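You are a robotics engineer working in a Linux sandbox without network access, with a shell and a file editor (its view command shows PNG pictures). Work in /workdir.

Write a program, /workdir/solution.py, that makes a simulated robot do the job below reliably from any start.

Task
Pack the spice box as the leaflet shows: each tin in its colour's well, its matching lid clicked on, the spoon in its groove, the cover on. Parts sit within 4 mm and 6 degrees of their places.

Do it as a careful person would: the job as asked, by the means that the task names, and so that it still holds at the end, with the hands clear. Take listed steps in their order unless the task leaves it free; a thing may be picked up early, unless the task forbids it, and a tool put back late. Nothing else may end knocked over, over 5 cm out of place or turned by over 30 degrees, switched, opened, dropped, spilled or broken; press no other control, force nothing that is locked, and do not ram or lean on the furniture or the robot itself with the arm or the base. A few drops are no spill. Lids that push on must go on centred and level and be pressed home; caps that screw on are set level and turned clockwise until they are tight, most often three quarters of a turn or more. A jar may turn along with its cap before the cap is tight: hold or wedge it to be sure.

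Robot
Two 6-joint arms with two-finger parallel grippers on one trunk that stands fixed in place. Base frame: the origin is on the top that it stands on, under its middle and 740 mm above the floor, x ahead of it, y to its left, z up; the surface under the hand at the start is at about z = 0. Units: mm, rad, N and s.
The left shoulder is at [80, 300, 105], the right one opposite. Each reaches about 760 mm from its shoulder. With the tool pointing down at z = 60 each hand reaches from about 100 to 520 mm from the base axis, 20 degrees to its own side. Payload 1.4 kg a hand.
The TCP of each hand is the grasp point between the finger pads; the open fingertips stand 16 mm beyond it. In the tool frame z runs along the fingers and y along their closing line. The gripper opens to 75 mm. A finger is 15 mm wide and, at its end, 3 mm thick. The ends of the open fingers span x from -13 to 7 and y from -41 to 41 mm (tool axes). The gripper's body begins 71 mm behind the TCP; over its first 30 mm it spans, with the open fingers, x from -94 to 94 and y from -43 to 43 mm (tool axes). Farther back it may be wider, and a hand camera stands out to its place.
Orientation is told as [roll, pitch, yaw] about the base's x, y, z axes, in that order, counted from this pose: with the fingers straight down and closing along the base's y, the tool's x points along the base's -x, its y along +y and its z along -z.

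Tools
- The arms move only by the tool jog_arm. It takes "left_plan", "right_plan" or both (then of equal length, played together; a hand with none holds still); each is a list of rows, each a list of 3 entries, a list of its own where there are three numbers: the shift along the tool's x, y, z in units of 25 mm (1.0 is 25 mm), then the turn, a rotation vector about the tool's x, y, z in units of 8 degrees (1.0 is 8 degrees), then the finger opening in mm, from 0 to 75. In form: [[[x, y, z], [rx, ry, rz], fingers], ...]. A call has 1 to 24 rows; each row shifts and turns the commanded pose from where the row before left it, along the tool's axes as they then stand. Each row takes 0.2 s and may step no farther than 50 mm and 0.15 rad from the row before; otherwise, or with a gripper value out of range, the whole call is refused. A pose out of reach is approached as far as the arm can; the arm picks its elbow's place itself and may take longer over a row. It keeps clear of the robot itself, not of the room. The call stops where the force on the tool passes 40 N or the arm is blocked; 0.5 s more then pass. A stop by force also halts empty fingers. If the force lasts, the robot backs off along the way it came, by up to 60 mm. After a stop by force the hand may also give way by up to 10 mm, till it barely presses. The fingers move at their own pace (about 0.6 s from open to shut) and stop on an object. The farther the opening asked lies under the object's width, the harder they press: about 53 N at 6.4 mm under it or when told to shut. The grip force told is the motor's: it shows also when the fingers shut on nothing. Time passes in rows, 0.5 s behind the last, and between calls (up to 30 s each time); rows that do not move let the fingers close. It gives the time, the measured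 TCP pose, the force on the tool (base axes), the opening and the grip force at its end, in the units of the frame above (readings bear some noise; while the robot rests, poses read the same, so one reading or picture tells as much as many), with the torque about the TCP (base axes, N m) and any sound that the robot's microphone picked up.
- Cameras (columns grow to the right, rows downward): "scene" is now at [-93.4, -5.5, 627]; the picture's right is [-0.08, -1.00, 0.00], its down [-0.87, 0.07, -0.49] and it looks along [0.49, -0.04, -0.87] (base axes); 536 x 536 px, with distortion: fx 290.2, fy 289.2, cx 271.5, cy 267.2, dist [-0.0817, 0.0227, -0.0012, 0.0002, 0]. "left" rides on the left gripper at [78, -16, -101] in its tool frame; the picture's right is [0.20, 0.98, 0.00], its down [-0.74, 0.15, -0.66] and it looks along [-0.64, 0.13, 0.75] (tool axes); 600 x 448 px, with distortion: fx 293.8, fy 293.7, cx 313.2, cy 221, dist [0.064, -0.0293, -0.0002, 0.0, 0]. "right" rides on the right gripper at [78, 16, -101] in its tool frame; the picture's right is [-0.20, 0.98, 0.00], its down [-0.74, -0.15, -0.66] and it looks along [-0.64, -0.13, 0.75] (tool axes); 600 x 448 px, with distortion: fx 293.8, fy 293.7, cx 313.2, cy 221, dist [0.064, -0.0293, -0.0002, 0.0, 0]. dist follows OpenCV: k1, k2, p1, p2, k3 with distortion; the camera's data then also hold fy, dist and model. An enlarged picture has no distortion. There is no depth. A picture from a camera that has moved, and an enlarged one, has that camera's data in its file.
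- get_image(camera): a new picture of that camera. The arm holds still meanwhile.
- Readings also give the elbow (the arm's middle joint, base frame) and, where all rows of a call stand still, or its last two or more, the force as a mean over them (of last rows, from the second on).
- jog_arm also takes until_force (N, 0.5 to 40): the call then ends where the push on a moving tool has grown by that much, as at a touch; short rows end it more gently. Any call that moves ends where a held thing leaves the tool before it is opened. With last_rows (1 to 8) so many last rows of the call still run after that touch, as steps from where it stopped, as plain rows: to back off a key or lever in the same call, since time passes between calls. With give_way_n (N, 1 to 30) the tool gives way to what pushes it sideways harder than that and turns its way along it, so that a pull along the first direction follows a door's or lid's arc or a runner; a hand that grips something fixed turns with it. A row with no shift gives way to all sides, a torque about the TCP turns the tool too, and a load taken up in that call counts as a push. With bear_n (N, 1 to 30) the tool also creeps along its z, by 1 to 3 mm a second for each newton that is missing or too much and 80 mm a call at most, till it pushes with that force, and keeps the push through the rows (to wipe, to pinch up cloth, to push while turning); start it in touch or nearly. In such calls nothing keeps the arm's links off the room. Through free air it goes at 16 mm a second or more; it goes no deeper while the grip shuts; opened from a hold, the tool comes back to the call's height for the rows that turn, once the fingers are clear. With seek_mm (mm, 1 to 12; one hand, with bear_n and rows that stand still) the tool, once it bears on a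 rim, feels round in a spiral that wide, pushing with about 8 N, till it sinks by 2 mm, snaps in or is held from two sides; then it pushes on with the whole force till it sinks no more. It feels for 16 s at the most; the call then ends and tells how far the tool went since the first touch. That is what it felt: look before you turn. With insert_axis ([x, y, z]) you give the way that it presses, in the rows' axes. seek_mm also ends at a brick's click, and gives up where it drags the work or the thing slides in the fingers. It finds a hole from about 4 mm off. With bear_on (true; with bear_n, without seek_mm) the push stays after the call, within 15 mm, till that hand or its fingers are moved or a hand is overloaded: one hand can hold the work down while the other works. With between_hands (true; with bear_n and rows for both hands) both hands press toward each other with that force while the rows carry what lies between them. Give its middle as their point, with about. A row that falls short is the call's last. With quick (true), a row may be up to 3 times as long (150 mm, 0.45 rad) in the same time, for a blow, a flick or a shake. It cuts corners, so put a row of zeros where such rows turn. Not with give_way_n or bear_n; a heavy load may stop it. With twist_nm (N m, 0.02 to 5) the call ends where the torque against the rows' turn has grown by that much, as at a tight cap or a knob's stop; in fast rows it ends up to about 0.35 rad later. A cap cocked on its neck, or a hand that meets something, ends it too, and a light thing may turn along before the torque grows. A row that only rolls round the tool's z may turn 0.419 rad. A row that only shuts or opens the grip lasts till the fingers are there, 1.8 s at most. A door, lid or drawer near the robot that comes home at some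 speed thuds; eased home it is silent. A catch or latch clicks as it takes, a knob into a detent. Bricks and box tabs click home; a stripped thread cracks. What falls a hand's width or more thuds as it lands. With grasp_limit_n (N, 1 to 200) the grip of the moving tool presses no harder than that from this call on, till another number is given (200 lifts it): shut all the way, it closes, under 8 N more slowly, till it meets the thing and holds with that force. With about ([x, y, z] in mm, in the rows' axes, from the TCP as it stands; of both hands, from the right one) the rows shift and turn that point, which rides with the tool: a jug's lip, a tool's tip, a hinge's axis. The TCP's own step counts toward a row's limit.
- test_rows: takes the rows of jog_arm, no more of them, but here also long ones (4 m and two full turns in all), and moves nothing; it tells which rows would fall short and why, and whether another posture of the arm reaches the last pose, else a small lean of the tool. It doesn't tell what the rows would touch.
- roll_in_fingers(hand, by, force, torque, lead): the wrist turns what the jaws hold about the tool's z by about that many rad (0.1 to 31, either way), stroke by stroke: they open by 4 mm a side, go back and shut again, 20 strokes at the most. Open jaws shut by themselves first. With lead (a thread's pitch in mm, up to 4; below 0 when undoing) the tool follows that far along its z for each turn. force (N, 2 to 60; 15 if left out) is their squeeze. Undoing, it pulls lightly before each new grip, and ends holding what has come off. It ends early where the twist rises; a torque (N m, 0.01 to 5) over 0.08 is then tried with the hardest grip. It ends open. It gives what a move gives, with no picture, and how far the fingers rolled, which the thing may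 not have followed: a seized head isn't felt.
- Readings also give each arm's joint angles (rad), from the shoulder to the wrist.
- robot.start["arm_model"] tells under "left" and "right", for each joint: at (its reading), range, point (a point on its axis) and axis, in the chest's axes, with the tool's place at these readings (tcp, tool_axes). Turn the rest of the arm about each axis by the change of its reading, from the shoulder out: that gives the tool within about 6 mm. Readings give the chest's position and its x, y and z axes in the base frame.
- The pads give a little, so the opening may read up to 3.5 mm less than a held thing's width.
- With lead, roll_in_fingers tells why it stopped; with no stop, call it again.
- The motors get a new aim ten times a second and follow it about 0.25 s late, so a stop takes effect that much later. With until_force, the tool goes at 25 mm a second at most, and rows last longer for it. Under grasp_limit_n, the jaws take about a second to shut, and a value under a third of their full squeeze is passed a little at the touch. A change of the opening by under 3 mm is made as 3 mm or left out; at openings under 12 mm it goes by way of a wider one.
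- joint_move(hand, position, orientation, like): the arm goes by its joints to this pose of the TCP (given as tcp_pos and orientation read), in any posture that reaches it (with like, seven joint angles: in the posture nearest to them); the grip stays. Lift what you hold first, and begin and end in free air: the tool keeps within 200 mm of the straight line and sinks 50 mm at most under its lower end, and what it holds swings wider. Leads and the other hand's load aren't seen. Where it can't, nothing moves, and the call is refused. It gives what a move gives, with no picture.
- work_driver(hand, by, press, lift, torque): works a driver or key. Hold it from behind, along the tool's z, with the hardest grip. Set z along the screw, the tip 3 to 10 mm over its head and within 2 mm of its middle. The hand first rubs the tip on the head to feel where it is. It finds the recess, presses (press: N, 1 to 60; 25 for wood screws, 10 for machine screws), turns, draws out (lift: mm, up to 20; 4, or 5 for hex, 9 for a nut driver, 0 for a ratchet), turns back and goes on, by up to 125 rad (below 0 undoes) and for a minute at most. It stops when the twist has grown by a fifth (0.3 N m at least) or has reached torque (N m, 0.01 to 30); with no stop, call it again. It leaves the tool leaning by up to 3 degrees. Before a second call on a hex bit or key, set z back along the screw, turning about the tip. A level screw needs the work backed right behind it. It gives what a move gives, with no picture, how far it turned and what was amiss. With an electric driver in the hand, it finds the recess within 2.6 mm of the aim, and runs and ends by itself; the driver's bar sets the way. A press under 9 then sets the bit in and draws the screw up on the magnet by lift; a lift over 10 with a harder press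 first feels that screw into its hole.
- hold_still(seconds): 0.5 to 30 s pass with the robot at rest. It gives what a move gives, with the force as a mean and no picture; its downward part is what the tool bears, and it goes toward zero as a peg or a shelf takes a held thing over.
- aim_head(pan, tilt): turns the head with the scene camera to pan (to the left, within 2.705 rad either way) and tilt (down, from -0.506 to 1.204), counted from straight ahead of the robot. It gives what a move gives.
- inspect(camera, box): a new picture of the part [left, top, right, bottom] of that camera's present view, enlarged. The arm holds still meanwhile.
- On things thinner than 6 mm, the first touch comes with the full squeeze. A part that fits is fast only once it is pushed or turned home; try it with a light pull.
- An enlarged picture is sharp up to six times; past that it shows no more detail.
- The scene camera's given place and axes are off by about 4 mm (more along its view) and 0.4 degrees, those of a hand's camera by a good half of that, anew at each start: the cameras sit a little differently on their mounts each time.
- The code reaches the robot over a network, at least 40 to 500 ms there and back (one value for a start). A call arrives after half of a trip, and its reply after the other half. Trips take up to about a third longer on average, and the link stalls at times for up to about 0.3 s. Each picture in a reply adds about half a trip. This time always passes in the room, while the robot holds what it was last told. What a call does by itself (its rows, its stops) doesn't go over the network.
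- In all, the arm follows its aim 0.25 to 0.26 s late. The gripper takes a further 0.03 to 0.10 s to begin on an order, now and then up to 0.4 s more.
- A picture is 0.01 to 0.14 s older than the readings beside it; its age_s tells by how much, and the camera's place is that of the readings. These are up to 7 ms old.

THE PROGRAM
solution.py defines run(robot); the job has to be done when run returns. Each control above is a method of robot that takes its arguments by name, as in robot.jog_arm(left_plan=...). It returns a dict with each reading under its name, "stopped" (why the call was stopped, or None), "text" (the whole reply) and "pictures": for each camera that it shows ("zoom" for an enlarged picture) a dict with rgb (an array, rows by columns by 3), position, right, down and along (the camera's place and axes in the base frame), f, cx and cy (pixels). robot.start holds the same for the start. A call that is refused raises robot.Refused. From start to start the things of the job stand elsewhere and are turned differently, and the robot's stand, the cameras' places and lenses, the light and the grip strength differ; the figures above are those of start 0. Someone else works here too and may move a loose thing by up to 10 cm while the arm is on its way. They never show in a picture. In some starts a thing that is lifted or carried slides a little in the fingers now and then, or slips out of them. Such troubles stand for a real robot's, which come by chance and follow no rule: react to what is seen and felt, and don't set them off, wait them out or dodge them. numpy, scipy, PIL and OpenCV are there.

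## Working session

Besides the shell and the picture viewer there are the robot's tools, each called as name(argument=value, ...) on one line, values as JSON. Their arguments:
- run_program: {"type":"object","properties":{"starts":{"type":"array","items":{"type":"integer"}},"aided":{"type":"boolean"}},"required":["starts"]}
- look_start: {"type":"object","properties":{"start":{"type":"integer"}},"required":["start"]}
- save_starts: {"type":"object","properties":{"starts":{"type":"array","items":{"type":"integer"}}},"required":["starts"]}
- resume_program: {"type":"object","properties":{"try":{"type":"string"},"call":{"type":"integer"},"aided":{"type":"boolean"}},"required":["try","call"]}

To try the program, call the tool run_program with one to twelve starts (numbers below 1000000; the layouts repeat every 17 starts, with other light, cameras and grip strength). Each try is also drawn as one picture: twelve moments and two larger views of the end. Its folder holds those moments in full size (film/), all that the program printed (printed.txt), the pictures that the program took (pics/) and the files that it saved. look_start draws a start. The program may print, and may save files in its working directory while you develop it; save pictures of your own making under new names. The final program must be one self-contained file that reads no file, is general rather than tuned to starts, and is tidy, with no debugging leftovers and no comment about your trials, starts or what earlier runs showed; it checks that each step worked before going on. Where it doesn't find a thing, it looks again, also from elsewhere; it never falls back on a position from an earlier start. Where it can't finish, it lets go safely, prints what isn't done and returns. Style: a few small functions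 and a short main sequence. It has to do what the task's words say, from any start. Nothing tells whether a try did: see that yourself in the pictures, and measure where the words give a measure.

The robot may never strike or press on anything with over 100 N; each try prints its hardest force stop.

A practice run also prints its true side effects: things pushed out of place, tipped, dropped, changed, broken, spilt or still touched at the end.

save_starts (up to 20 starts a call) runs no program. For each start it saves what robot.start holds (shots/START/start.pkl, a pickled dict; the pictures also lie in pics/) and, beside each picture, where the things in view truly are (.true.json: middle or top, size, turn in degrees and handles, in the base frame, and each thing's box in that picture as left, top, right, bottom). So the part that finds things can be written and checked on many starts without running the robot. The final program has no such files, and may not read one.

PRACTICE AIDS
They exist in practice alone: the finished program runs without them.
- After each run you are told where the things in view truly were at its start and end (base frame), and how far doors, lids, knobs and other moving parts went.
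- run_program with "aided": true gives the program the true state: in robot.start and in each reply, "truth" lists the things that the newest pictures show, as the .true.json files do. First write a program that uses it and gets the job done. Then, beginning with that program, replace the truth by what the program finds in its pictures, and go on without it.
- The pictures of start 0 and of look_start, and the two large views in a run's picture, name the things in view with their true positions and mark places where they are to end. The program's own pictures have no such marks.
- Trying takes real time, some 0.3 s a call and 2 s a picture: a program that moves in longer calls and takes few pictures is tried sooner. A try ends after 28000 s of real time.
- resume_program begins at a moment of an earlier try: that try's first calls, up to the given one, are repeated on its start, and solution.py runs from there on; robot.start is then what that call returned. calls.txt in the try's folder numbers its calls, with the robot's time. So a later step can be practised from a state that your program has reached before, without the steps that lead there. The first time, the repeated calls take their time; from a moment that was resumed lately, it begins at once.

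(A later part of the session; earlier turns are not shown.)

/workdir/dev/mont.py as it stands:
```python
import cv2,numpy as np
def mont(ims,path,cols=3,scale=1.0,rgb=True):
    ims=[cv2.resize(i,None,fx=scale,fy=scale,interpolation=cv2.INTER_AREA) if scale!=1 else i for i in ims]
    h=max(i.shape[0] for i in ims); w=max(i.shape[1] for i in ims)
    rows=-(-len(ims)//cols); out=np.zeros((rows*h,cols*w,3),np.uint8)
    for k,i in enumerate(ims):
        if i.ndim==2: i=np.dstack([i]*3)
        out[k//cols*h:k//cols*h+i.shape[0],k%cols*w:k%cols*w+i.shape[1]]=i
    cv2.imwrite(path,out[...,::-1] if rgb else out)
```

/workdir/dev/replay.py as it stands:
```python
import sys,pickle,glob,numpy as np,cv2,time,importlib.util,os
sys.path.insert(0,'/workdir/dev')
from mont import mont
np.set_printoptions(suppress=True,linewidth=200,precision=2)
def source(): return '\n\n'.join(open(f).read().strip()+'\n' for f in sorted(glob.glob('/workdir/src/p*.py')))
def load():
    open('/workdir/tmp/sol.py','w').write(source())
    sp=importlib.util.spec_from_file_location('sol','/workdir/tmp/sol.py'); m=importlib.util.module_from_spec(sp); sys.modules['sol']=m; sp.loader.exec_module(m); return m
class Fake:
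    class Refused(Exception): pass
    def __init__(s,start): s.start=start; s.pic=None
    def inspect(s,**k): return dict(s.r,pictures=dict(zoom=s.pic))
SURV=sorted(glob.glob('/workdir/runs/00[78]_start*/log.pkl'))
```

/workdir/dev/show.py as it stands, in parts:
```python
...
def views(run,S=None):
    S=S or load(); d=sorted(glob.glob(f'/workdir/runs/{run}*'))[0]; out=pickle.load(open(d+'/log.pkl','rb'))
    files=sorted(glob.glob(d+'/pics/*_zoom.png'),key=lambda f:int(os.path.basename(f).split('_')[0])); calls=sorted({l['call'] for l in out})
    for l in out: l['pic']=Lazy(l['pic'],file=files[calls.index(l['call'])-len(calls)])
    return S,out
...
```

View /workdir/tmp/a.png

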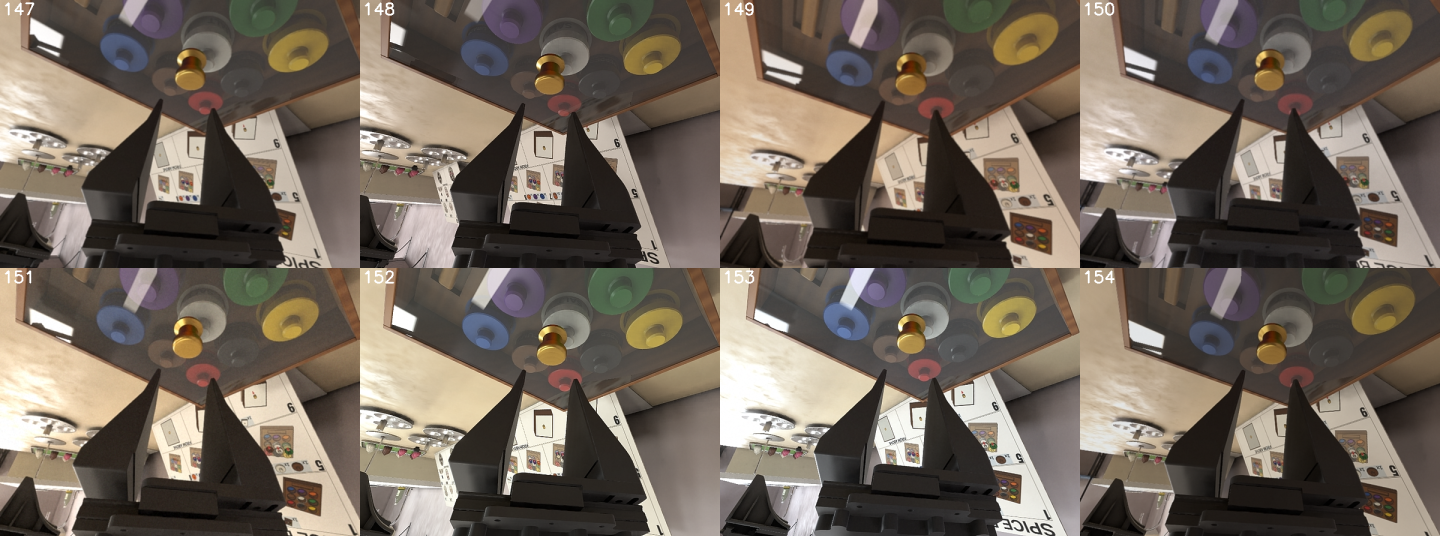

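```bash
cd /workdir && ls runs | tail -12; d=$(ls -d runs/033* | head -1); ls $d; ls $d/pics | tail -12; ls $d/film; for d in runs/033*; do echo "== $d"; cat $d/printed.txt | cut -c1-200 | head -20; done
```

```text
032_start143
032_start144
032_start145
032_start146
033_start147
033_start148
033_start149
033_start150
033_start151
033_start152
033_start153
033_start154
calls.txt
film
film.png
pics
printed.txt
solution.py
780_zoom.json
780_zoom.png
783_zoom.json
783_zoom.png
785_zoom.json
785_zoom.png
787_zoom.json
787_zoom.png
789_zoom.json
789_zoom.png
796_zoom.json
796_zoom.png
00_0s.png
01_44s.png
02_72s.png
03_147s.png
04_206s.png
05_285s.png
06_354s.png
07_488s.png
08_673s.png
09_873s.png
10_968s.png
11_1123s.png
== runs/033_start147
Setback: the arm was stopped at the orange tin.
Setback: the cover is not in the fingers.
The spice box is packed.
== runs/033_start148
Setback: the red tin is not where it was.
The spice box is packed.
== runs/033_start149
Setback: the arm was stopped at the blue tin.
The spice box is packed.
== runs/033_start150
The spice box is packed.
== runs/033_start151
The spice box is packed.
== runs/033_start152
Setback: the red tin is not in the fingers.
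Setback: the blue tin is not in the fingers.
Setback: the orange lid is not in the fingers.
Setback: the cover is not in the fingers.
The spice box is packed.
== runs/033_start153
The spice box is packed.
== runs/033_start154
Setback: the black tin is not where it was.
The spice box is packed.
```

```bash
cd /workdir && python -c "
from PIL import Image
import glob
for f in sorted(glob.glob('runs/033*/film.png')): print(f, Image.open(f).size)
"; df -h /workdir | tail -1; du -sh runs
```

```text
runs/033_start147/film.png (1280, 1000)
runs/033_start148/film.png (1280, 1000)
runs/033_start149/film.png (1280, 1000)
runs/033_start150/film.png (1280, 1000)
runs/033_start151/film.png (1280, 1000)
runs/033_start152/film.png (1280, 1000)
runs/033_start153/film.png (1280, 1000)
runs/033_start154/film.png (1280, 1000)
/dev/vda        252G  2.9G   79G   4% /
1.4G	runs
```

View /workdir/runs/033_start152/film.png

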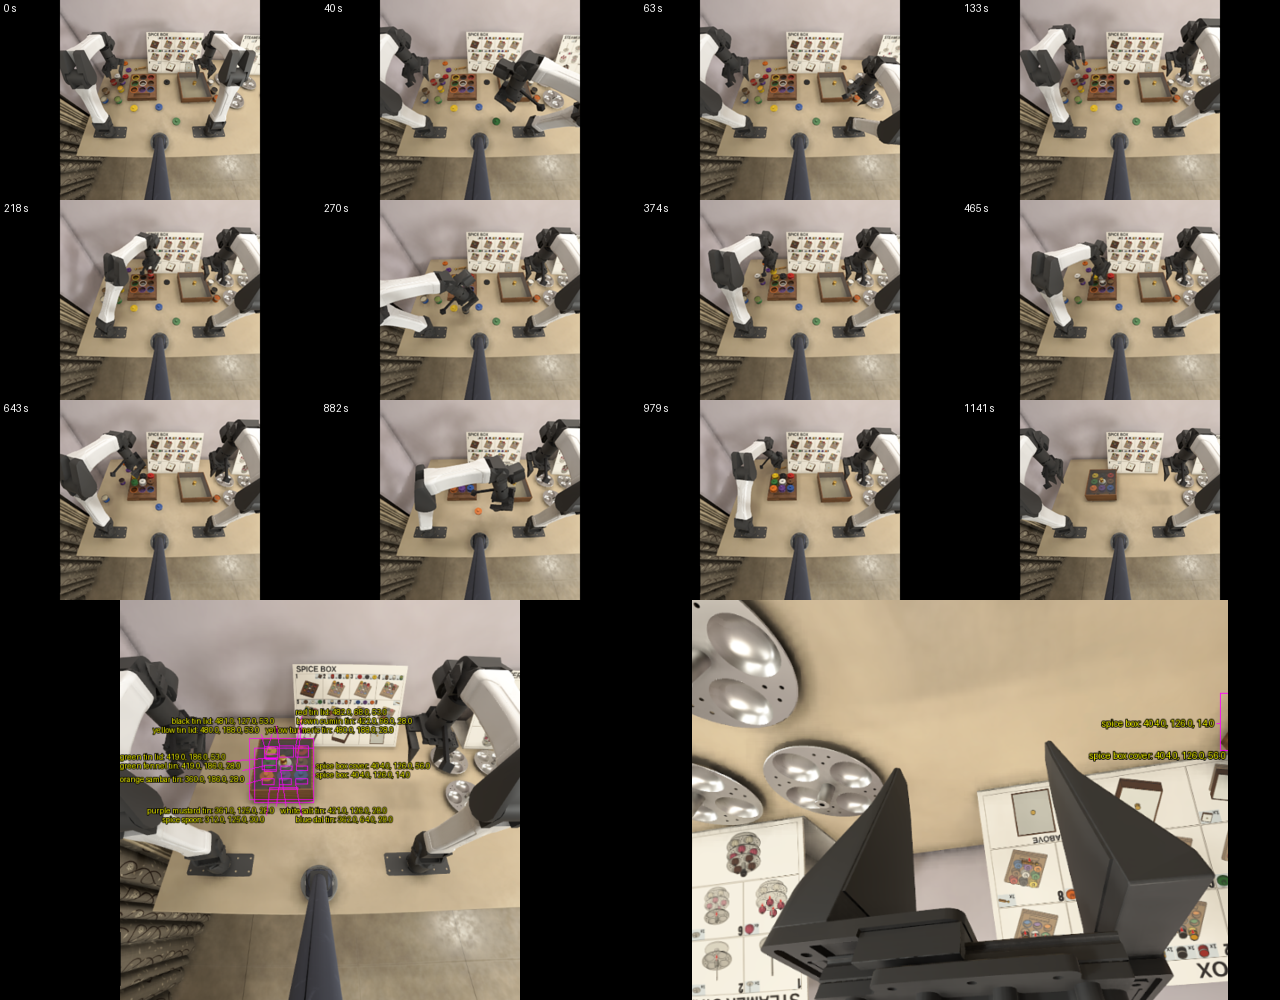

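```bash
cd /workdir && cat > dev/lastn.py <<'E'
# lastn.py RUNDIR n step: montage of the last n zoom pictures
import sys; sys.path.insert(0,'/workdir/dev')
from replay import *
d=sys.argv[1]; n=int(sys.argv[2])
fs=sorted(glob.glob(d+'/pics/*.png'),key=lambda f:int(os.path.basename(f).split('_')[0]))[-n:]
ims=[]
for f in fs:
    im=cv2.resize(cv2.imread(f)[...,::-1].copy(),(600,448)); cv2.putText(im,os.path.basename(f),(4,40),0,1.4,(255,255,0),3); ims.append(im)
mont(ims,'/workdir/tmp/a.png',7,.33)
E
python dev/lastn.py runs/033_start150 42; grep -n "^def " solution.py | tail -45
```

```text
47:def carry(pose, points):
53:def gap(a, b):
58:def nudge(pose, step):
62:def nudges(steps):
69:def tipped(height, yaw, roll, pitch=0):
74:def between(a, b, stride, angle):
81:def raised(pose, height):
85:def drawn_up(hand, height):
91:def level(pose):
95:def heading(vector):
99:def unit(vectors):
103:def arc(radius, z, count, start=0, end=360, centre=(0, 0)):
110:def line(a, b, count):
116:def loop(corners, spacing):
122:def rectangle(x, y, z, spacing, centre=0):
126:def silhouette(points, eye, spacing):
135:def block(xs, ys, zs):
139:def lathe(*rings, centre=(0, 0)):
144:def hand_pose(position, yaw, lean, roll=0):
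150:def hand_angles(pose):
178:def sides(radius, low, high, count):
184:def moved(model, pose):
422:def finger_model(opening):
431:def finger_solids(opening):
445:def sample(image, uv):
451:def exposure(colour):
512:def contrast(view, model, poses, width, outside=1):
525:def trace(view, paint, uv, inward, steps):
544:def fit(view, model, pose, spread):
581:def refit(view, thing, pose, spread):
592:def showing(view, thing, pose, outside=1):
597:def glimpse(view, thing, typical, poses, width):
602:def recognised(view, thing, found, kin):
610:def bare(view, spot):
617:def find_box(view, box, guess, spread=(50, 50, 12, 3, 3, 12)):
634:def find_leaflet(views, leaflet, spots):
643:def find(view, thing, spots, turns):
661:def views_of(views, point):
666:def settle(views, thing, pose, tilt):
678:def way_up(views, thing, pose):
689:def find_all(views, thing, spots, turns, tilt):
702:def camera_pose(picture):
883:def calibrate(arms, sightings):
1310:def repeat(step, until):
1321:def run(robot):
```

View /workdir/tmp/a.png

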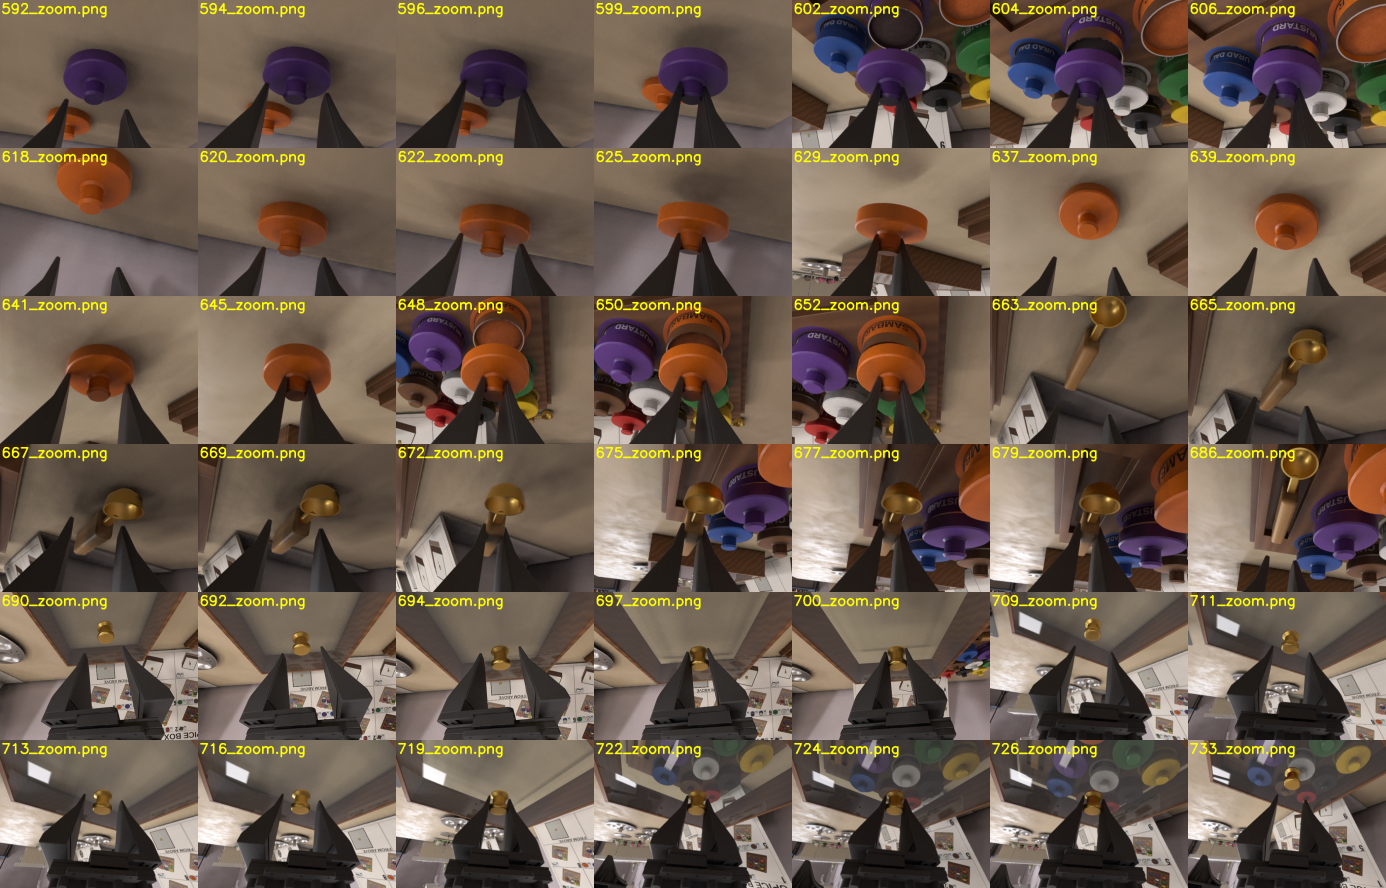

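```bash
cd /workdir && cat > dev/frontrow.py <<'E'
# frontrow.py RUN: the last picture in which the front row's lids show uncovered
import sys; sys.path.insert(0,'/workdir/dev')
from replay import *
ims=[]
for d in sorted(glob.glob('/workdir/runs/'+sys.argv[1]+'*')):
    fs=sorted(glob.glob(d+'/pics/*_zoom.png'),key=lambda f:int(os.path.basename(f).split('_')[0]))
    for f in fs[::-1]:
        b=cv2.imread(f); h=cv2.cvtColor(b,cv2.COLOR_BGR2HSV)
        purple=((h[...,0]>122)&(h[...,0]<150)&(h[...,1]>120)&(h[...,2]>50)).mean()
        if purple>.03: break
    im=cv2.resize(b,(600,448))[...,::-1].copy(); cv2.putText(im,d[-3:]+' '+os.path.basename(f)[:-9],(4,28),0,.9,(255,255,0),2); ims.append(im)
mont(ims,'/workdir/tmp/a.png',4,.75)
E
python dev/frontrow.py 033; for d in runs/033*; do echo $d $(grep -ci click $d/calls.txt); done; grep -v test_rows runs/033_start150/calls.txt | tail -5 | cut -c1-250
```

```text
runs/033_start147 0
runs/033_start148 0
runs/033_start149 0
runs/033_start150 0
runs/033_start151 0
runs/033_start152 0
runs/033_start153 0
runs/033_start154 0
682 788.8 s jog_arm
683 789.9 s jog_arm
684 791.3 s jog_arm
685 791.5 s inspect
686 796.1 s jog_arm
```

View /workdir/tmp/a.png

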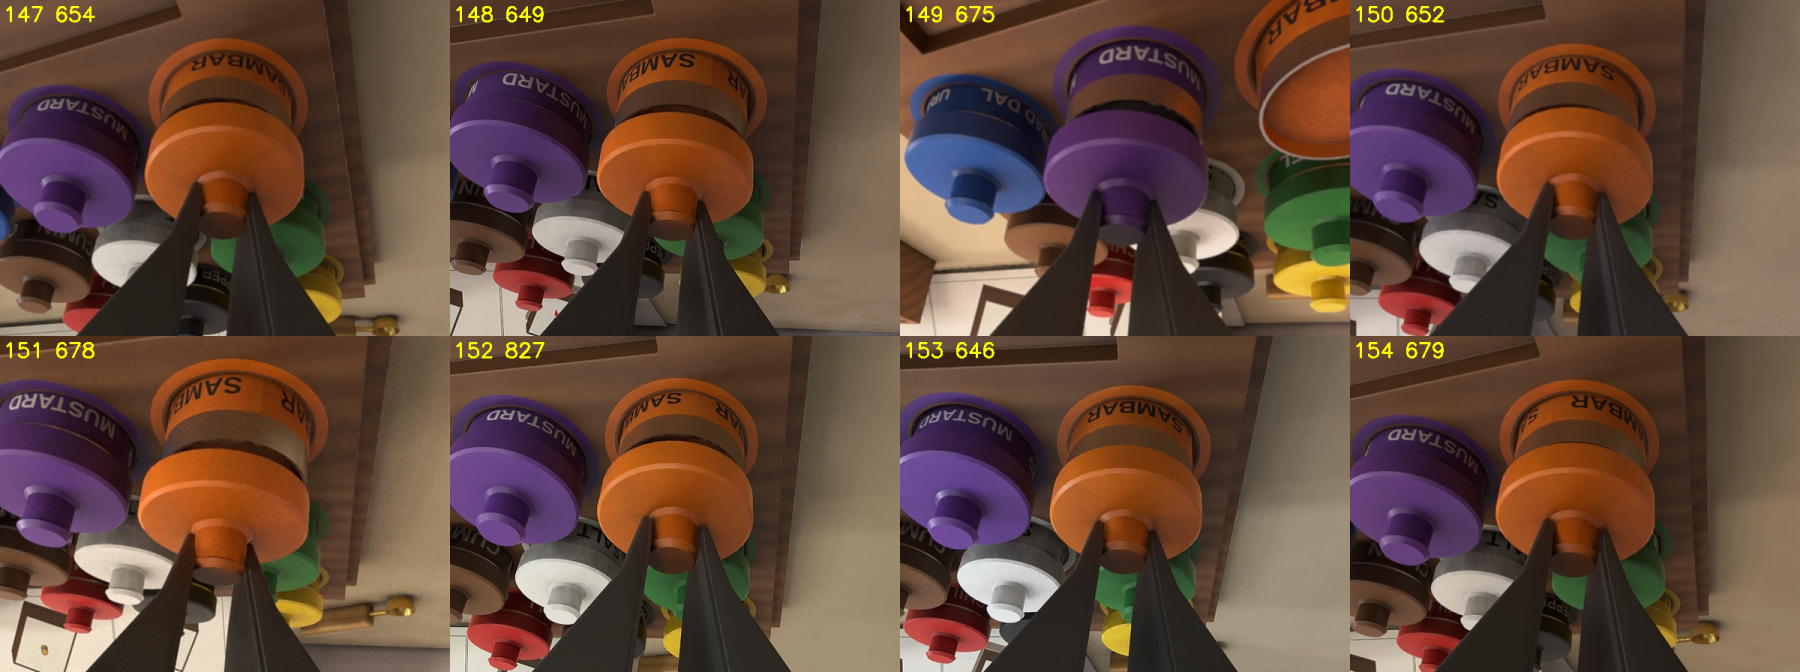

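```bash
cd /workdir && sed -i 's/(h\[...,1\]>120)&(h\[...,2\]>50)/(h[...,1]>105)\&(h[...,2]>35)/; s/purple>.03/purple>.012/' dev/frontrow.py && python dev/frontrow.py 033; grep -n -i "click" solution.py
```

```text
1244:        """Lower the load into its seat and tell whether it is home. A lid is pressed until it clicks."""
1273:        """Check by sight that the part lies in its seat. A lid's click is proof enough."""
```

View /workdir/tmp/a.png

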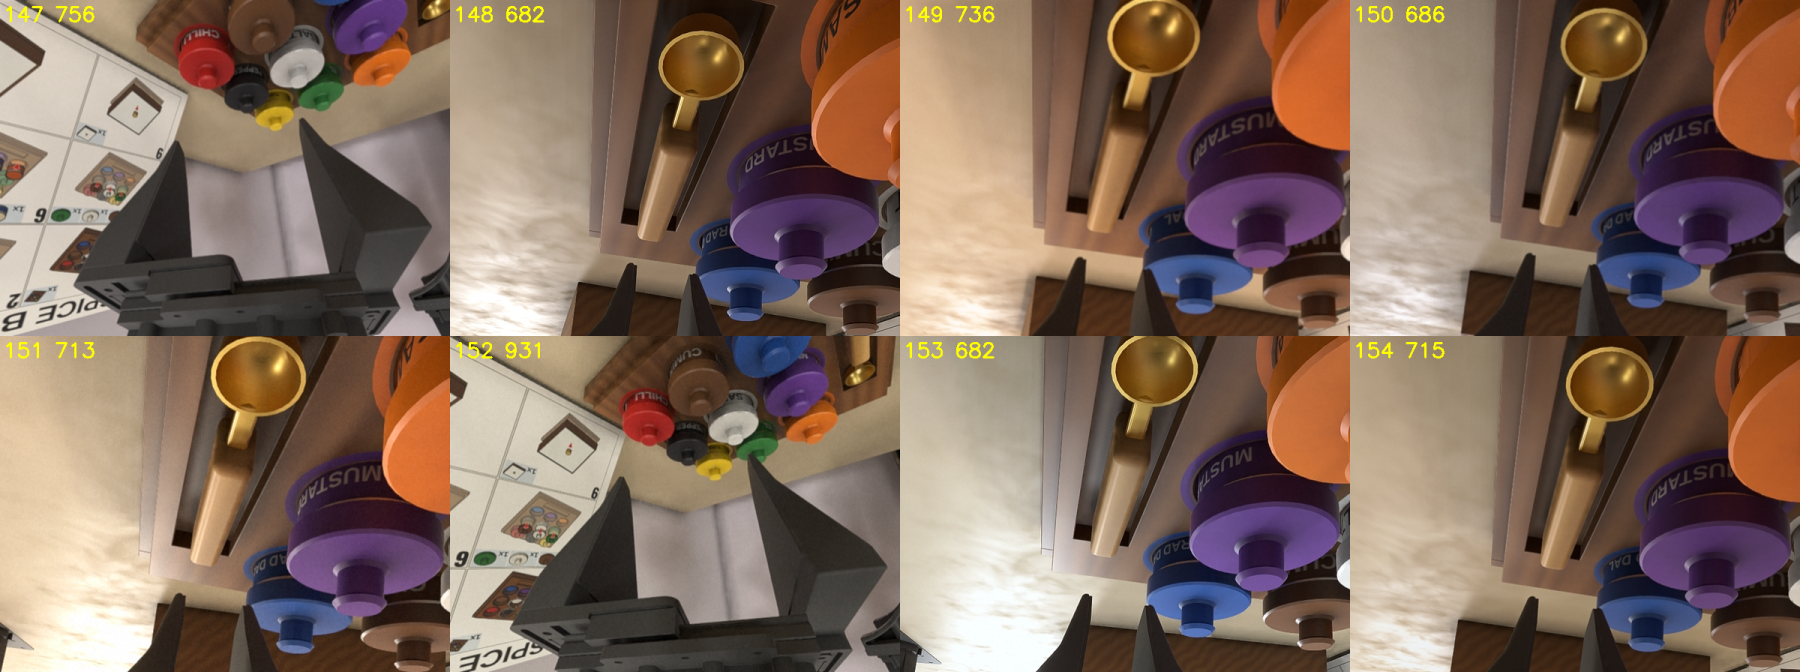

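run_program(starts=[155,156,157,158,159,160,161,162])

```text
start 155: the program ran to its end; ended at 762 s after 738 calls; force stops 0; side effects: none; picture: runs/034_start155/film.png
truly, at the start (base frame, mm): spice box middle [398.0, 111.0, 14.0], turned -98.0 degrees; yellow turmeric tin middle [360.0, 285.0, 20.0], turned -77.0 degrees; black pepper tin middle [368.0, -381.0, 20.0], turned -101.0 degrees; red chilli tin middle [432.0, 368.0, 20.0], turned -98.0 degrees; green fennel tin middle [236.0, 277.0, 20.0], turned -86.0 degrees; white salt tin middle [441.0, -389.0, 20.0], turned -84.0 degrees; brown cumin tin middle [353.0, 367.0, 20.0], turned -100.0 degrees; orange sambar tin middle [185.0, -344.0, 20.0], turned -62.0 degrees; purple mustard tin middle [430.0, 274.0, 20.0], turned -96.0 degrees; blue dal tin middle [273.0, 395.0, 20.0], turned -111.0 degrees; spice spoon middle [587.0, 166.0, 10.0], turned -86.0 degrees; spice box cover middle [400.0, -232.0, 40.0], turned -89.0 degrees; yellow tin lid middle [211.0, 206.0, 12.0], turned -14.0 degrees; black tin lid middle [434.0, -85.0, 12.0], turned -1.0 degrees; red tin lid middle [496.0, 281.0, 12.0], turned 2.0 degrees; green tin lid middle [201.0, -140.0, 12.0], turned -2.0 degrees
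truly, at the end (base frame, mm): spice box middle [398.0, 111.0, 14.0], turned -98.0 degrees; yellow turmeric tin middle [482.0, 160.0, 28.0], turned -130.0 degrees; black pepper tin middle [474.0, 100.0, 28.0], turned -126.0 degrees; red chilli tin middle [465.0, 40.0, 28.0], turned -143.0 degrees; green fennel tin middle [423.0, 168.0, 28.0], turned -117.0 degrees; white salt tin middle [415.0, 109.0, 28.0], turned 53.0 degrees; brown cumin tin middle [406.0, 49.0, 28.0], turned -142.0 degrees; orange sambar tin middle [364.0, 176.0, 28.0], turned 29.0 degrees; purple mustard tin middle [356.0, 117.0, 28.0], turned -106.0 degrees; blue dal tin middle [347.0, 57.0, 28.0], turned -171.0 degrees; spice spoon middle [307.0, 124.0, 30.0], turned -99.0 degrees; spice box cover middle [398.0, 111.0, 56.0], turned -99.0 degrees; yellow tin lid middle [482.0, 160.0, 53.0], turned -19.0 degrees; black tin lid middle [474.0, 100.0, 53.0], turned 42.0 degrees; red tin lid middle [465.0, 40.0, 53.0], turned -18.0 degrees; green tin lid middle [423.0, 168.0, 53.0], turned 49.0 degrees
Setback: the arm was stopped at the orange tin.
The spice box is packed.

start 156: the program ran to its end; ended at 1106 s after 938 calls; force stops 0; side effects: none; picture: runs/034_start156/film.png
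truly, at the start (base frame, mm): spice box middle [396.0, 108.0, 14.0], turned -89.0 degrees; yellow turmeric tin middle [347.0, 273.0, 20.0], turned -90.0 degrees; black pepper tin middle [340.0, -391.0, 20.0], turned -85.0 degrees; red chilli tin middle [442.0, 385.0, 20.0], turned -114.0 degrees; green fennel tin middle [228.0, 280.0, 20.0], turned -110.0 degrees; white salt tin middle [407.0, -388.0, 20.0], turned -93.0 degrees; brown cumin tin middle [359.0, 370.0, 20.0], turned -103.0 degrees; orange sambar tin middle [218.0, -366.0, 20.0], turned -99.0 degrees; purple mustard tin middle [442.0, 290.0, 20.0], turned -76.0 degrees; blue dal tin middle [241.0, 380.0, 20.0], turned -99.0 degrees; spice spoon middle [560.0, 170.0, 10.0], turned -76.0 degrees; spice box cover middle [399.0, -238.0, 40.0], turned -88.0 degrees; yellow tin lid middle [184.0, 207.0, 12.0], turned 12.0 degrees; black tin lid middle [491.0, -72.0, 12.0], turned 22.0 degrees; red tin lid middle [512.0, 273.0, 12.0], turned 0.0 degrees; green tin lid middle [102.0, -107.0, 12.0], turned 34.0 degrees
truly, at the end (base frame, mm): spice box middle [396.0, 108.0, 14.0], turned -89.0 degrees; yellow turmeric tin middle [471.0, 171.0, 28.0], turned -134.0 degrees; black pepper tin middle [474.0, 110.0, 28.0], turned -14.0 degrees; red chilli tin middle [474.0, 50.0, 28.0], turned -149.0 degrees; white salt tin middle [414.0, 109.0, 28.0], turned 61.0 degrees; brown cumin tin middle [414.0, 50.0, 28.0], turned -136.0 degrees; orange sambar tin middle [352.0, 167.0, 28.0], turned 40.0 degrees; purple mustard tin middle [353.0, 107.0, 28.0], turned -120.0 degrees; blue dal tin middle [354.0, 48.0, 28.0], turned -163.0 degrees; spice spoon middle [305.0, 106.0, 30.0], turned -89.0 degrees; spice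 box cover middle [395.0, 108.0, 56.0], turned -89.0 degrees; yellow tin lid middle [471.0, 171.0, 53.0], turned 10.0 degrees; black tin lid middle [474.0, 110.0, 53.0], turned 31.0 degrees; red tin lid middle [474.0, 50.0, 53.0], turned -19.0 degrees; green tin lid middle [412.0, 169.0, 53.0], turned 117.0 degrees; white tin lid middle [414.0, 109.0, 53.0], turned -39.0 degrees
Setback: the black tin is not in the fingers.
Setback: the purple tin is not in the fingers.
Setback: the purple tin is not in the fingers.
Setback: the purple tin is not in the fingers.
The spice box is packed.

start 157: the program ran to its end; ended at 1313 s after 886 calls; force stops 0; side effects: none; picture: runs/034_start157/film.png
truly, at the start (base frame, mm): spice box middle [411.0, 105.0, 14.0], turned -89.0 degrees; yellow turmeric tin middle [360.0, 260.0, 20.0], turned -60.0 degrees; black pepper tin middle [366.0, -390.0, 20.0], turned -104.0 degrees; red chilli tin middle [436.0, 340.0, 20.0], turned -71.0 degrees; green fennel tin middle [285.0, 253.0, 20.0], turned -93.0 degrees; white salt tin middle [443.0, -386.0, 20.0], turned -87.0 degrees; brown cumin tin middle [340.0, 366.0, 20.0], turned -79.0 degrees; orange sambar tin middle [148.0, -375.0, 20.0], turned -84.0 degrees; purple mustard tin middle [433.0, 273.0, 20.0], turned -90.0 degrees; blue dal tin middle [242.0, 356.0, 20.0], turned -78.0 degrees; spice spoon middle [609.0, 179.0, 10.0], turned -103.0 degrees; spice box cover middle [409.0, -235.0, 40.0], turned -92.0 degrees; yellow tin lid middle [211.0, 203.0, 12.0], turned 1.0 degrees; black tin lid middle [472.0, -75.0, 12.0], turned 35.0 degrees; red tin lid middle [522.0, 281.0, 12.0], turned 11.0 degrees; green tin lid middle [144.0,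 -82.0, 12.0], turned 14.0 degrees
truly, at the end (base frame, mm): spice box middle [411.0, 105.0, 14.0], turned -89.0 degrees; yellow turmeric tin middle [486.0, 166.0, 28.0], turned -102.0 degrees; black pepper tin middle [487.0, 107.0, 28.0], turned -19.0 degrees; red chilli tin middle [489.0, 47.0, 28.0], turned -88.0 degrees; white salt tin middle [429.0, 105.0, 28.0], turned 84.0 degrees; brown cumin tin middle [428.0, 46.0, 28.0], turned 94.0 degrees; purple mustard tin middle [368.0, 104.0, 28.0], turned -110.0 degrees; blue dal tin middle [369.0, 44.0, 28.0], turned -141.0 degrees; spice spoon middle [319.0, 104.0, 30.0], turned -89.0 degrees; spice box cover middle [410.0, 105.0, 56.0], turned -89.0 degrees; yellow tin lid middle [486.0, 166.0, 53.0], turned -3.0 degrees; black tin lid middle [487.0, 107.0, 53.0], turned 59.0 degrees; red tin lid middle [489.0, 47.0, 53.0], turned -14.0 degrees; green tin lid middle [426.0, 165.0, 53.0], turned 77.0 degrees; white tin lid middle [429.0, 105.0, 53.0], turned -58.0 degrees; brown tin lid middle [428.0, 46.0, 53.0], turned 66.0 degrees
Setback: the brown tin is not in the fingers.
Setback: the cover is not in the fingers.
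Setback: the cover is not where it was.
The spice box is packed.

start 158: the program ran to its end; ended at 1222 s after 877 calls; force stops 0; side effects: none; picture: runs/034_start158/film.png
truly, at the start (base frame, mm): spice box middle [397.0, 111.0, 14.0], turned -87.0 degrees; yellow turmeric tin middle [368.0, 263.0, 20.0], turned -96.0 degrees; black pepper tin middle [352.0, -380.0, 20.0], turned -91.0 degrees; red chilli tin middle [425.0, 376.0, 20.0], turned -83.0 degrees; white salt tin middle [447.0, -399.0, 20.0], turned -92.0 degrees; brown cumin tin middle [339.0, 347.0, 20.0], turned -98.0 degrees; orange sambar tin middle [175.0, -363.0, 20.0], turned -95.0 degrees; purple mustard tin middle [438.0, 295.0, 20.0], turned -68.0 degrees; blue dal tin middle [205.0, 350.0, 20.0], turned -99.0 degrees; spice box cover middle [403.0, -224.0, 40.0], turned -86.0 degrees; yellow tin lid middle [208.0, 171.0, 12.0], turned 0.0 degrees; black tin lid middle [433.0, -47.0, 12.0], turned -18.0 degrees; red tin lid middle [521.0, 278.0, 12.0], turned 5.0 degrees; green tin lid middle [168.0, -97.0, 12.0], turned -11.0 degrees; white tin lid middle [511.0, 370.0, 12.0], turned 11.0 degrees; brown tin lid middle [537.0, -386.0, 12.0], turned 3.0 degrees
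truly, at the end (base frame, mm): spice box middle [397.0, 111.0, 14.0], turned -87.0 degrees; yellow turmeric tin middle [471.0, 175.0, 28.0], turned -137.0 degrees; black pepper tin middle [475.0, 114.0, 28.0], turned 33.0 degrees; red chilli tin middle [477.0, 56.0, 28.0], turned -126.0 degrees; green fennel tin middle [411.0, 171.0, 28.0], turned -104.0 degrees; white salt tin middle [415.0, 112.0, 28.0], turned -14.0 degrees; brown cumin tin middle [417.0, 52.0, 28.0], turned -135.0 degrees; purple mustard tin middle [353.0, 108.0, 28.0], turned -96.0 degrees; blue dal tin middle [359.0, 48.0, 28.0], turned -162.0 degrees; spice spoon middle [305.0, 106.0, 30.0], turned -87.0 degrees; spice box cover middle [397.0, 110.0, 56.0], turned -87.0 degrees; yellow tin lid middle [471.0, 175.0, 53.0], turned 17.0 degrees; black tin lid middle [475.0, 114.0, 53.0], turned 2.0 degrees; red tin lid middle [477.0, 56.0, 53.0], turned -21.0 degrees; green tin lid middle [411.0, 171.0, 53.0], turned 35.0 degrees; white tin lid middle [415.0, 112.0, 53.0], turned -24.0 degrees
Setback: the green tin is not in the fingers.
Setback: the green tin is not in the fingers.
Setback: the arm was stopped at the orange tin.
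The spice box is packed.

start 159: the program ran to its end; ended at 887 s after 784 calls; force stops 0; side effects: none; picture: runs/034_start159/film.png
truly, at the start (base frame, mm): spice box middle [395.0, 111.0, 14.0], turned -85.0 degrees; yellow turmeric tin middle [357.0, 273.0, 20.0], turned -86.0 degrees; black pepper tin middle [353.0, -399.0, 20.0], turned -98.0 degrees; red chilli tin middle [424.0, 395.0, 20.0], turned -91.0 degrees; green fennel tin middle [232.0, 286.0, 20.0], turned -75.0 degrees; white salt tin middle [424.0, -398.0, 20.0], turned -88.0 degrees; brown cumin tin middle [353.0, 392.0, 20.0], turned -97.0 degrees; orange sambar tin middle [187.0, -347.0, 20.0], turned -124.0 degrees; purple mustard tin middle [444.0, 320.0, 20.0], turned -83.0 degrees; blue dal tin middle [273.0, 363.0, 20.0], turned -60.0 degrees; spice spoon middle [559.0, 171.0, 10.0], turned -85.0 degrees; spice box cover middle [390.0, -232.0, 40.0], turned -86.0 degrees; yellow tin lid middle [183.0, 191.0, 12.0], turned 12.0 degrees; black tin lid middle [437.0, -65.0, 12.0], turned 5.0 degrees; red tin lid middle [515.0, 281.0, 12.0], turned -3.0 degrees; green tin lid middle [105.0, -62.0, 12.0], turned -14.0 degrees
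truly, at the end (base frame, mm): spice box middle [405.0, 112.0, 14.0], turned -83.0 degrees; yellow turmeric tin middle [473.0, 181.0, 28.0], turned -124.0 degrees; black pepper tin middle [482.0, 121.0, 28.0], turned -4.0 degrees; red chilli tin middle [489.0, 62.0, 28.0], turned -128.0 degrees; white salt tin middle [422.0, 114.0, 28.0], turned 25.0 degrees; brown cumin tin middle [430.0, 54.0, 28.0], turned -137.0 degrees; purple mustard tin middle [362.0, 106.0, 28.0], turned -119.0 degrees; blue dal tin middle [370.0, 47.0, 28.0], turned -106.0 degrees; spice spoon middle [314.0, 101.0, 30.0], turned -83.0 degrees; spice box cover middle [404.0, 111.0, 56.0], turned -83.0 degrees; yellow tin lid middle [473.0, 181.0, 53.0], turned 27.0 degrees; black tin lid middle [482.0, 121.0, 53.0], turned 25.0 degrees; red tin lid middle [489.0, 62.0, 53.0], turned -28.0 degrees; green tin lid middle [414.0, 173.0, 53.0], turned 66.0 degrees; white tin lid middle [422.0, 114.0, 53.0], turned -40.0 degrees; brown tin lid middle [430.0, 54.0, 53.0], turned 102.0 degrees
Setback: the spoon does not lie in its seat.
Setback: the spoon is not in the fingers.
The spice box is packed.

start 160: the program ran to its end; ended at 1465 s after 1246 calls; force stops 0; side effects: none; picture: runs/034_start160/film.png
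truly, at the start (base frame, mm): spice box middle [408.0, 111.0, 14.0], turned -88.0 degrees; yellow turmeric tin middle [358.0, 273.0, 20.0], turned -104.0 degrees; black pepper tin middle [373.0, -383.0, 20.0], turned -93.0 degrees; red chilli tin middle [437.0, 396.0, 20.0], turned -74.0 degrees; green fennel tin middle [266.0, 284.0, 20.0], turned -107.0 degrees; white salt tin middle [442.0, -388.0, 20.0], turned -112.0 degrees; brown cumin tin middle [359.0, 367.0, 20.0], turned -74.0 degrees; orange sambar tin middle [225.0, -288.0, 20.0], turned -54.0 degrees; purple mustard tin middle [442.0, 271.0, 20.0], turned -90.0 degrees; blue dal tin middle [155.0, 284.0, 20.0], turned -54.0 degrees; spice box cover middle [404.0, -230.0, 40.0], turned -92.0 degrees; yellow tin lid middle [221.0, 187.0, 12.0], turned 32.0 degrees; black tin lid middle [478.0, -65.0, 12.0], turned 30.0 degrees; red tin lid middle [511.0, 264.0, 12.0], turned 4.0 degrees; green tin lid middle [142.0, -127.0, 12.0], turned 34.0 degrees; white tin lid middle [514.0, 374.0, 12.0], turned -13.0 degrees
truly, at the end (base frame, mm): spice box middle [408.0, 111.0, 14.0], turned -88.0 degrees; yellow turmeric tin middle [483.0, 175.0, 28.0], turned -154.0 degrees; black pepper tin middle [484.0, 114.0, 28.0], turned -11.0 degrees; red chilli tin middle [487.0, 54.0, 28.0], turned -113.0 degrees; white salt tin middle [424.0, 112.0, 28.0], turned -16.0 degrees; brown cumin tin middle [428.0, 52.0, 28.0], turned -122.0 degrees; orange sambar tin middle [225.0, -288.0, 20.0], turned -54.0 degrees; purple mustard tin middle [359.0, 169.0, 41.0], turned 131.0 degrees; blue dal tin middle [368.0, 49.0, 28.0], turned 161.0 degrees; spice box cover middle [404.0, -230.0, 40.0], turned -92.0 degrees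; black tin lid middle [484.0, 114.0, 53.0], turned 42.0 degrees; red tin lid middle [487.0, 54.0, 53.0], turned -14.0 degrees; white tin lid middle [424.0, 112.0, 53.0], turned -60.0 degrees; brown tin lid middle [428.0, 52.0, 53.0], turned 89.0 degrees; orange tin lid middle [595.0, 390.0, 12.0], turned 27.0 degrees; purple tin lid middle [631.0, 276.0, 12.0], turned 11.0 degrees
Setback: the brown lid is not where it was.
Setback: the purple tin is not in the fingers.
Setback: the purple tin is out of both hands' reach.
Setback: the purple tin is not where it was.
Setback: the purple tin is not where it was.
Setback: the purple tin is out of both hands' reach.
Setback: the purple tin is out of both hands' reach.
Setback: the purple tin is out of both hands' reach.
Setback: the purple tin is not where it was.
Setback: the purple tin is not where it was.
Setback: the purple tin is out of both hands' reach.
Giving up: ten attempts were not enough.
Not packed: purple tin, orange tin, blue lid, purple lid, orange lid, spoon, cover

start 161: the program ran to its end; ended at 1271 s after 960 calls; force stops 0; side effects: none; picture: runs/034_start161/film.png
truly, at the start (base frame, mm): spice box middle [397.0, 106.0, 14.0], turned -87.0 degrees; yellow turmeric tin middle [339.0, 268.0, 20.0], turned -105.0 degrees; black pepper tin middle [354.0, -400.0, 20.0], turned -95.0 degrees; red chilli tin middle [432.0, 345.0, 20.0], turned -109.0 degrees; green fennel tin middle [264.0, 266.0, 20.0], turned -123.0 degrees; white salt tin middle [433.0, -402.0, 20.0], turned -90.0 degrees; brown cumin tin middle [346.0, 398.0, 20.0], turned -107.0 degrees; orange sambar tin middle [178.0, -276.0, 20.0], turned -73.0 degrees; purple mustard tin middle [428.0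, 274.0, 20.0], turned -107.0 degrees; blue dal tin middle [262.0, 357.0, 20.0], turned -84.0 degrees; spice spoon middle [570.0, 166.0, 10.0], turned -82.0 degrees; spice box cover middle [405.0, -250.0, 40.0], turned -93.0 degrees; yellow tin lid middle [223.0, 174.0, 12.0], turned 8.0 degrees; black tin lid middle [432.0, -56.0, 12.0], turned 31.0 degrees; red tin lid middle [524.0, 270.0, 12.0], turned -3.0 degrees; green tin lid middle [132.0, -114.0, 12.0], turned 8.0 degrees
truly, at the end (base frame, mm): spice box middle [397.0, 106.0, 14.0], turned -87.0 degrees; yellow turmeric tin middle [471.0, 169.0, 28.0], turned -131.0 degrees; black pepper tin middle [474.0, 109.0, 28.0], turned -105.0 degrees; red chilli tin middle [477.0, 50.0, 28.0], turned -135.0 degrees; green fennel tin middle [411.0, 166.0, 28.0], turned -141.0 degrees; white salt tin middle [415.0, 106.0, 28.0], turned 104.0 degrees; brown cumin tin middle [417.0, 46.0, 28.0], turned -142.0 degrees; orange sambar tin middle [351.0, 164.0, 28.0], turned -144.0 degrees; purple mustard tin middle [354.0, 103.0, 28.0], turned -141.0 degrees; blue dal tin middle [358.0, 44.0, 28.0], turned -137.0 degrees; spice spoon middle [303.0, 101.0, 30.0], turned -87.0 degrees; spice box cover middle [397.0, 105.0, 56.0], turned -87.0 degrees; yellow tin lid middle [471.0, 169.0, 53.0], turned 34.0 degrees; black tin lid middle [474.0, 109.0, 53.0], turned 53.0 degrees; red tin lid middle [477.0, 50.0, 53.0], turned -26.0 degrees; green tin lid middle [411.0, 166.0, 53.0], turned 85.0 degrees
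Setback: the yellow tin is not in the fingers.
Setback: the brown tin is not in the fingers.
Setback: the green tin is not in the fingers.
Setback: the right arm was stopped on its way.
The spice box is packed.

start 162: the program ran to its end; ended at 774 s after 684 calls; force stops 0; side effects: none; picture: runs/034_start162/film.png
truly, at the start (base frame, mm): spice box middle [402.0, 110.0, 14.0], turned -96.0 degrees; yellow turmeric tin middle [350.0, 286.0, 20.0], turned -91.0 degrees; black pepper tin middle [341.0, -416.0, 20.0], turned -92.0 degrees; red chilli tin middle [445.0, 371.0, 20.0], turned -90.0 degrees; green fennel tin middle [235.0, 289.0, 20.0], turned -101.0 degrees; white salt tin middle [435.0, -397.0, 20.0], turned -87.0 degrees; brown cumin tin middle [350.0, 351.0, 20.0], turned -73.0 degrees; orange sambar tin middle [214.0, -276.0, 20.0], turned -72.0 degrees; purple mustard tin middle [427.0, 294.0, 20.0], turned -92.0 degrees; blue dal tin middle [221.0, 366.0, 20.0], turned -74.0 degrees; spice spoon middle [599.0, 173.0, 10.0], turned -70.0 degrees; spice box cover middle [396.0, -221.0, 40.0], turned -83.0 degrees; yellow tin lid middle [197.0, 179.0, 12.0], turned -4.0 degrees; black tin lid middle [508.0, -50.0, 12.0], turned -7.0 degrees; red tin lid middle [504.0, 275.0, 12.0], turned 1.0 degrees; green tin lid middle [105.0, -74.0, 12.0], turned 13.0 degrees
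truly, at the end (base frame, mm): spice box middle [402.0, 110.0, 14.0], turned -96.0 degrees; yellow turmeric tin middle [485.0, 162.0, 28.0], turned -149.0 degrees; black pepper tin middle [478.0, 102.0, 28.0], turned 17.0 degrees; red chilli tin middle [472.0, 43.0, 28.0], turned -137.0 degrees; green fennel tin middle [425.0, 167.0, 28.0], turned -117.0 degrees; white salt tin middle [419.0, 108.0, 28.0], turned 17.0 degrees; brown cumin tin middle [413.0, 48.0, 28.0], turned -110.0 degrees; orange sambar tin middle [365.0, 174.0, 28.0], turned 73.0 degrees; purple mustard tin middle [360.0, 114.0, 28.0], turned -119.0 degrees; blue dal tin middle [353.0, 54.0, 28.0], turned -156.0 degrees; spice spoon middle [308.0, 120.0, 30.0], turned -96.0 degrees; spice box cover middle [402.0, 110.0, 56.0], turned -96.0 degrees; yellow tin lid middle [485.0, 162.0, 53.0], turned 16.0 degrees; black tin lid middle [478.0, 102.0, 53.0], turned 24.0 degrees; red tin lid middle [472.0, 43.0, 53.0], turned -21.0 degrees; green tin lid middle [425.0, 167.0, 53.0], turned 101.0 degrees
The spice box is packed.
```

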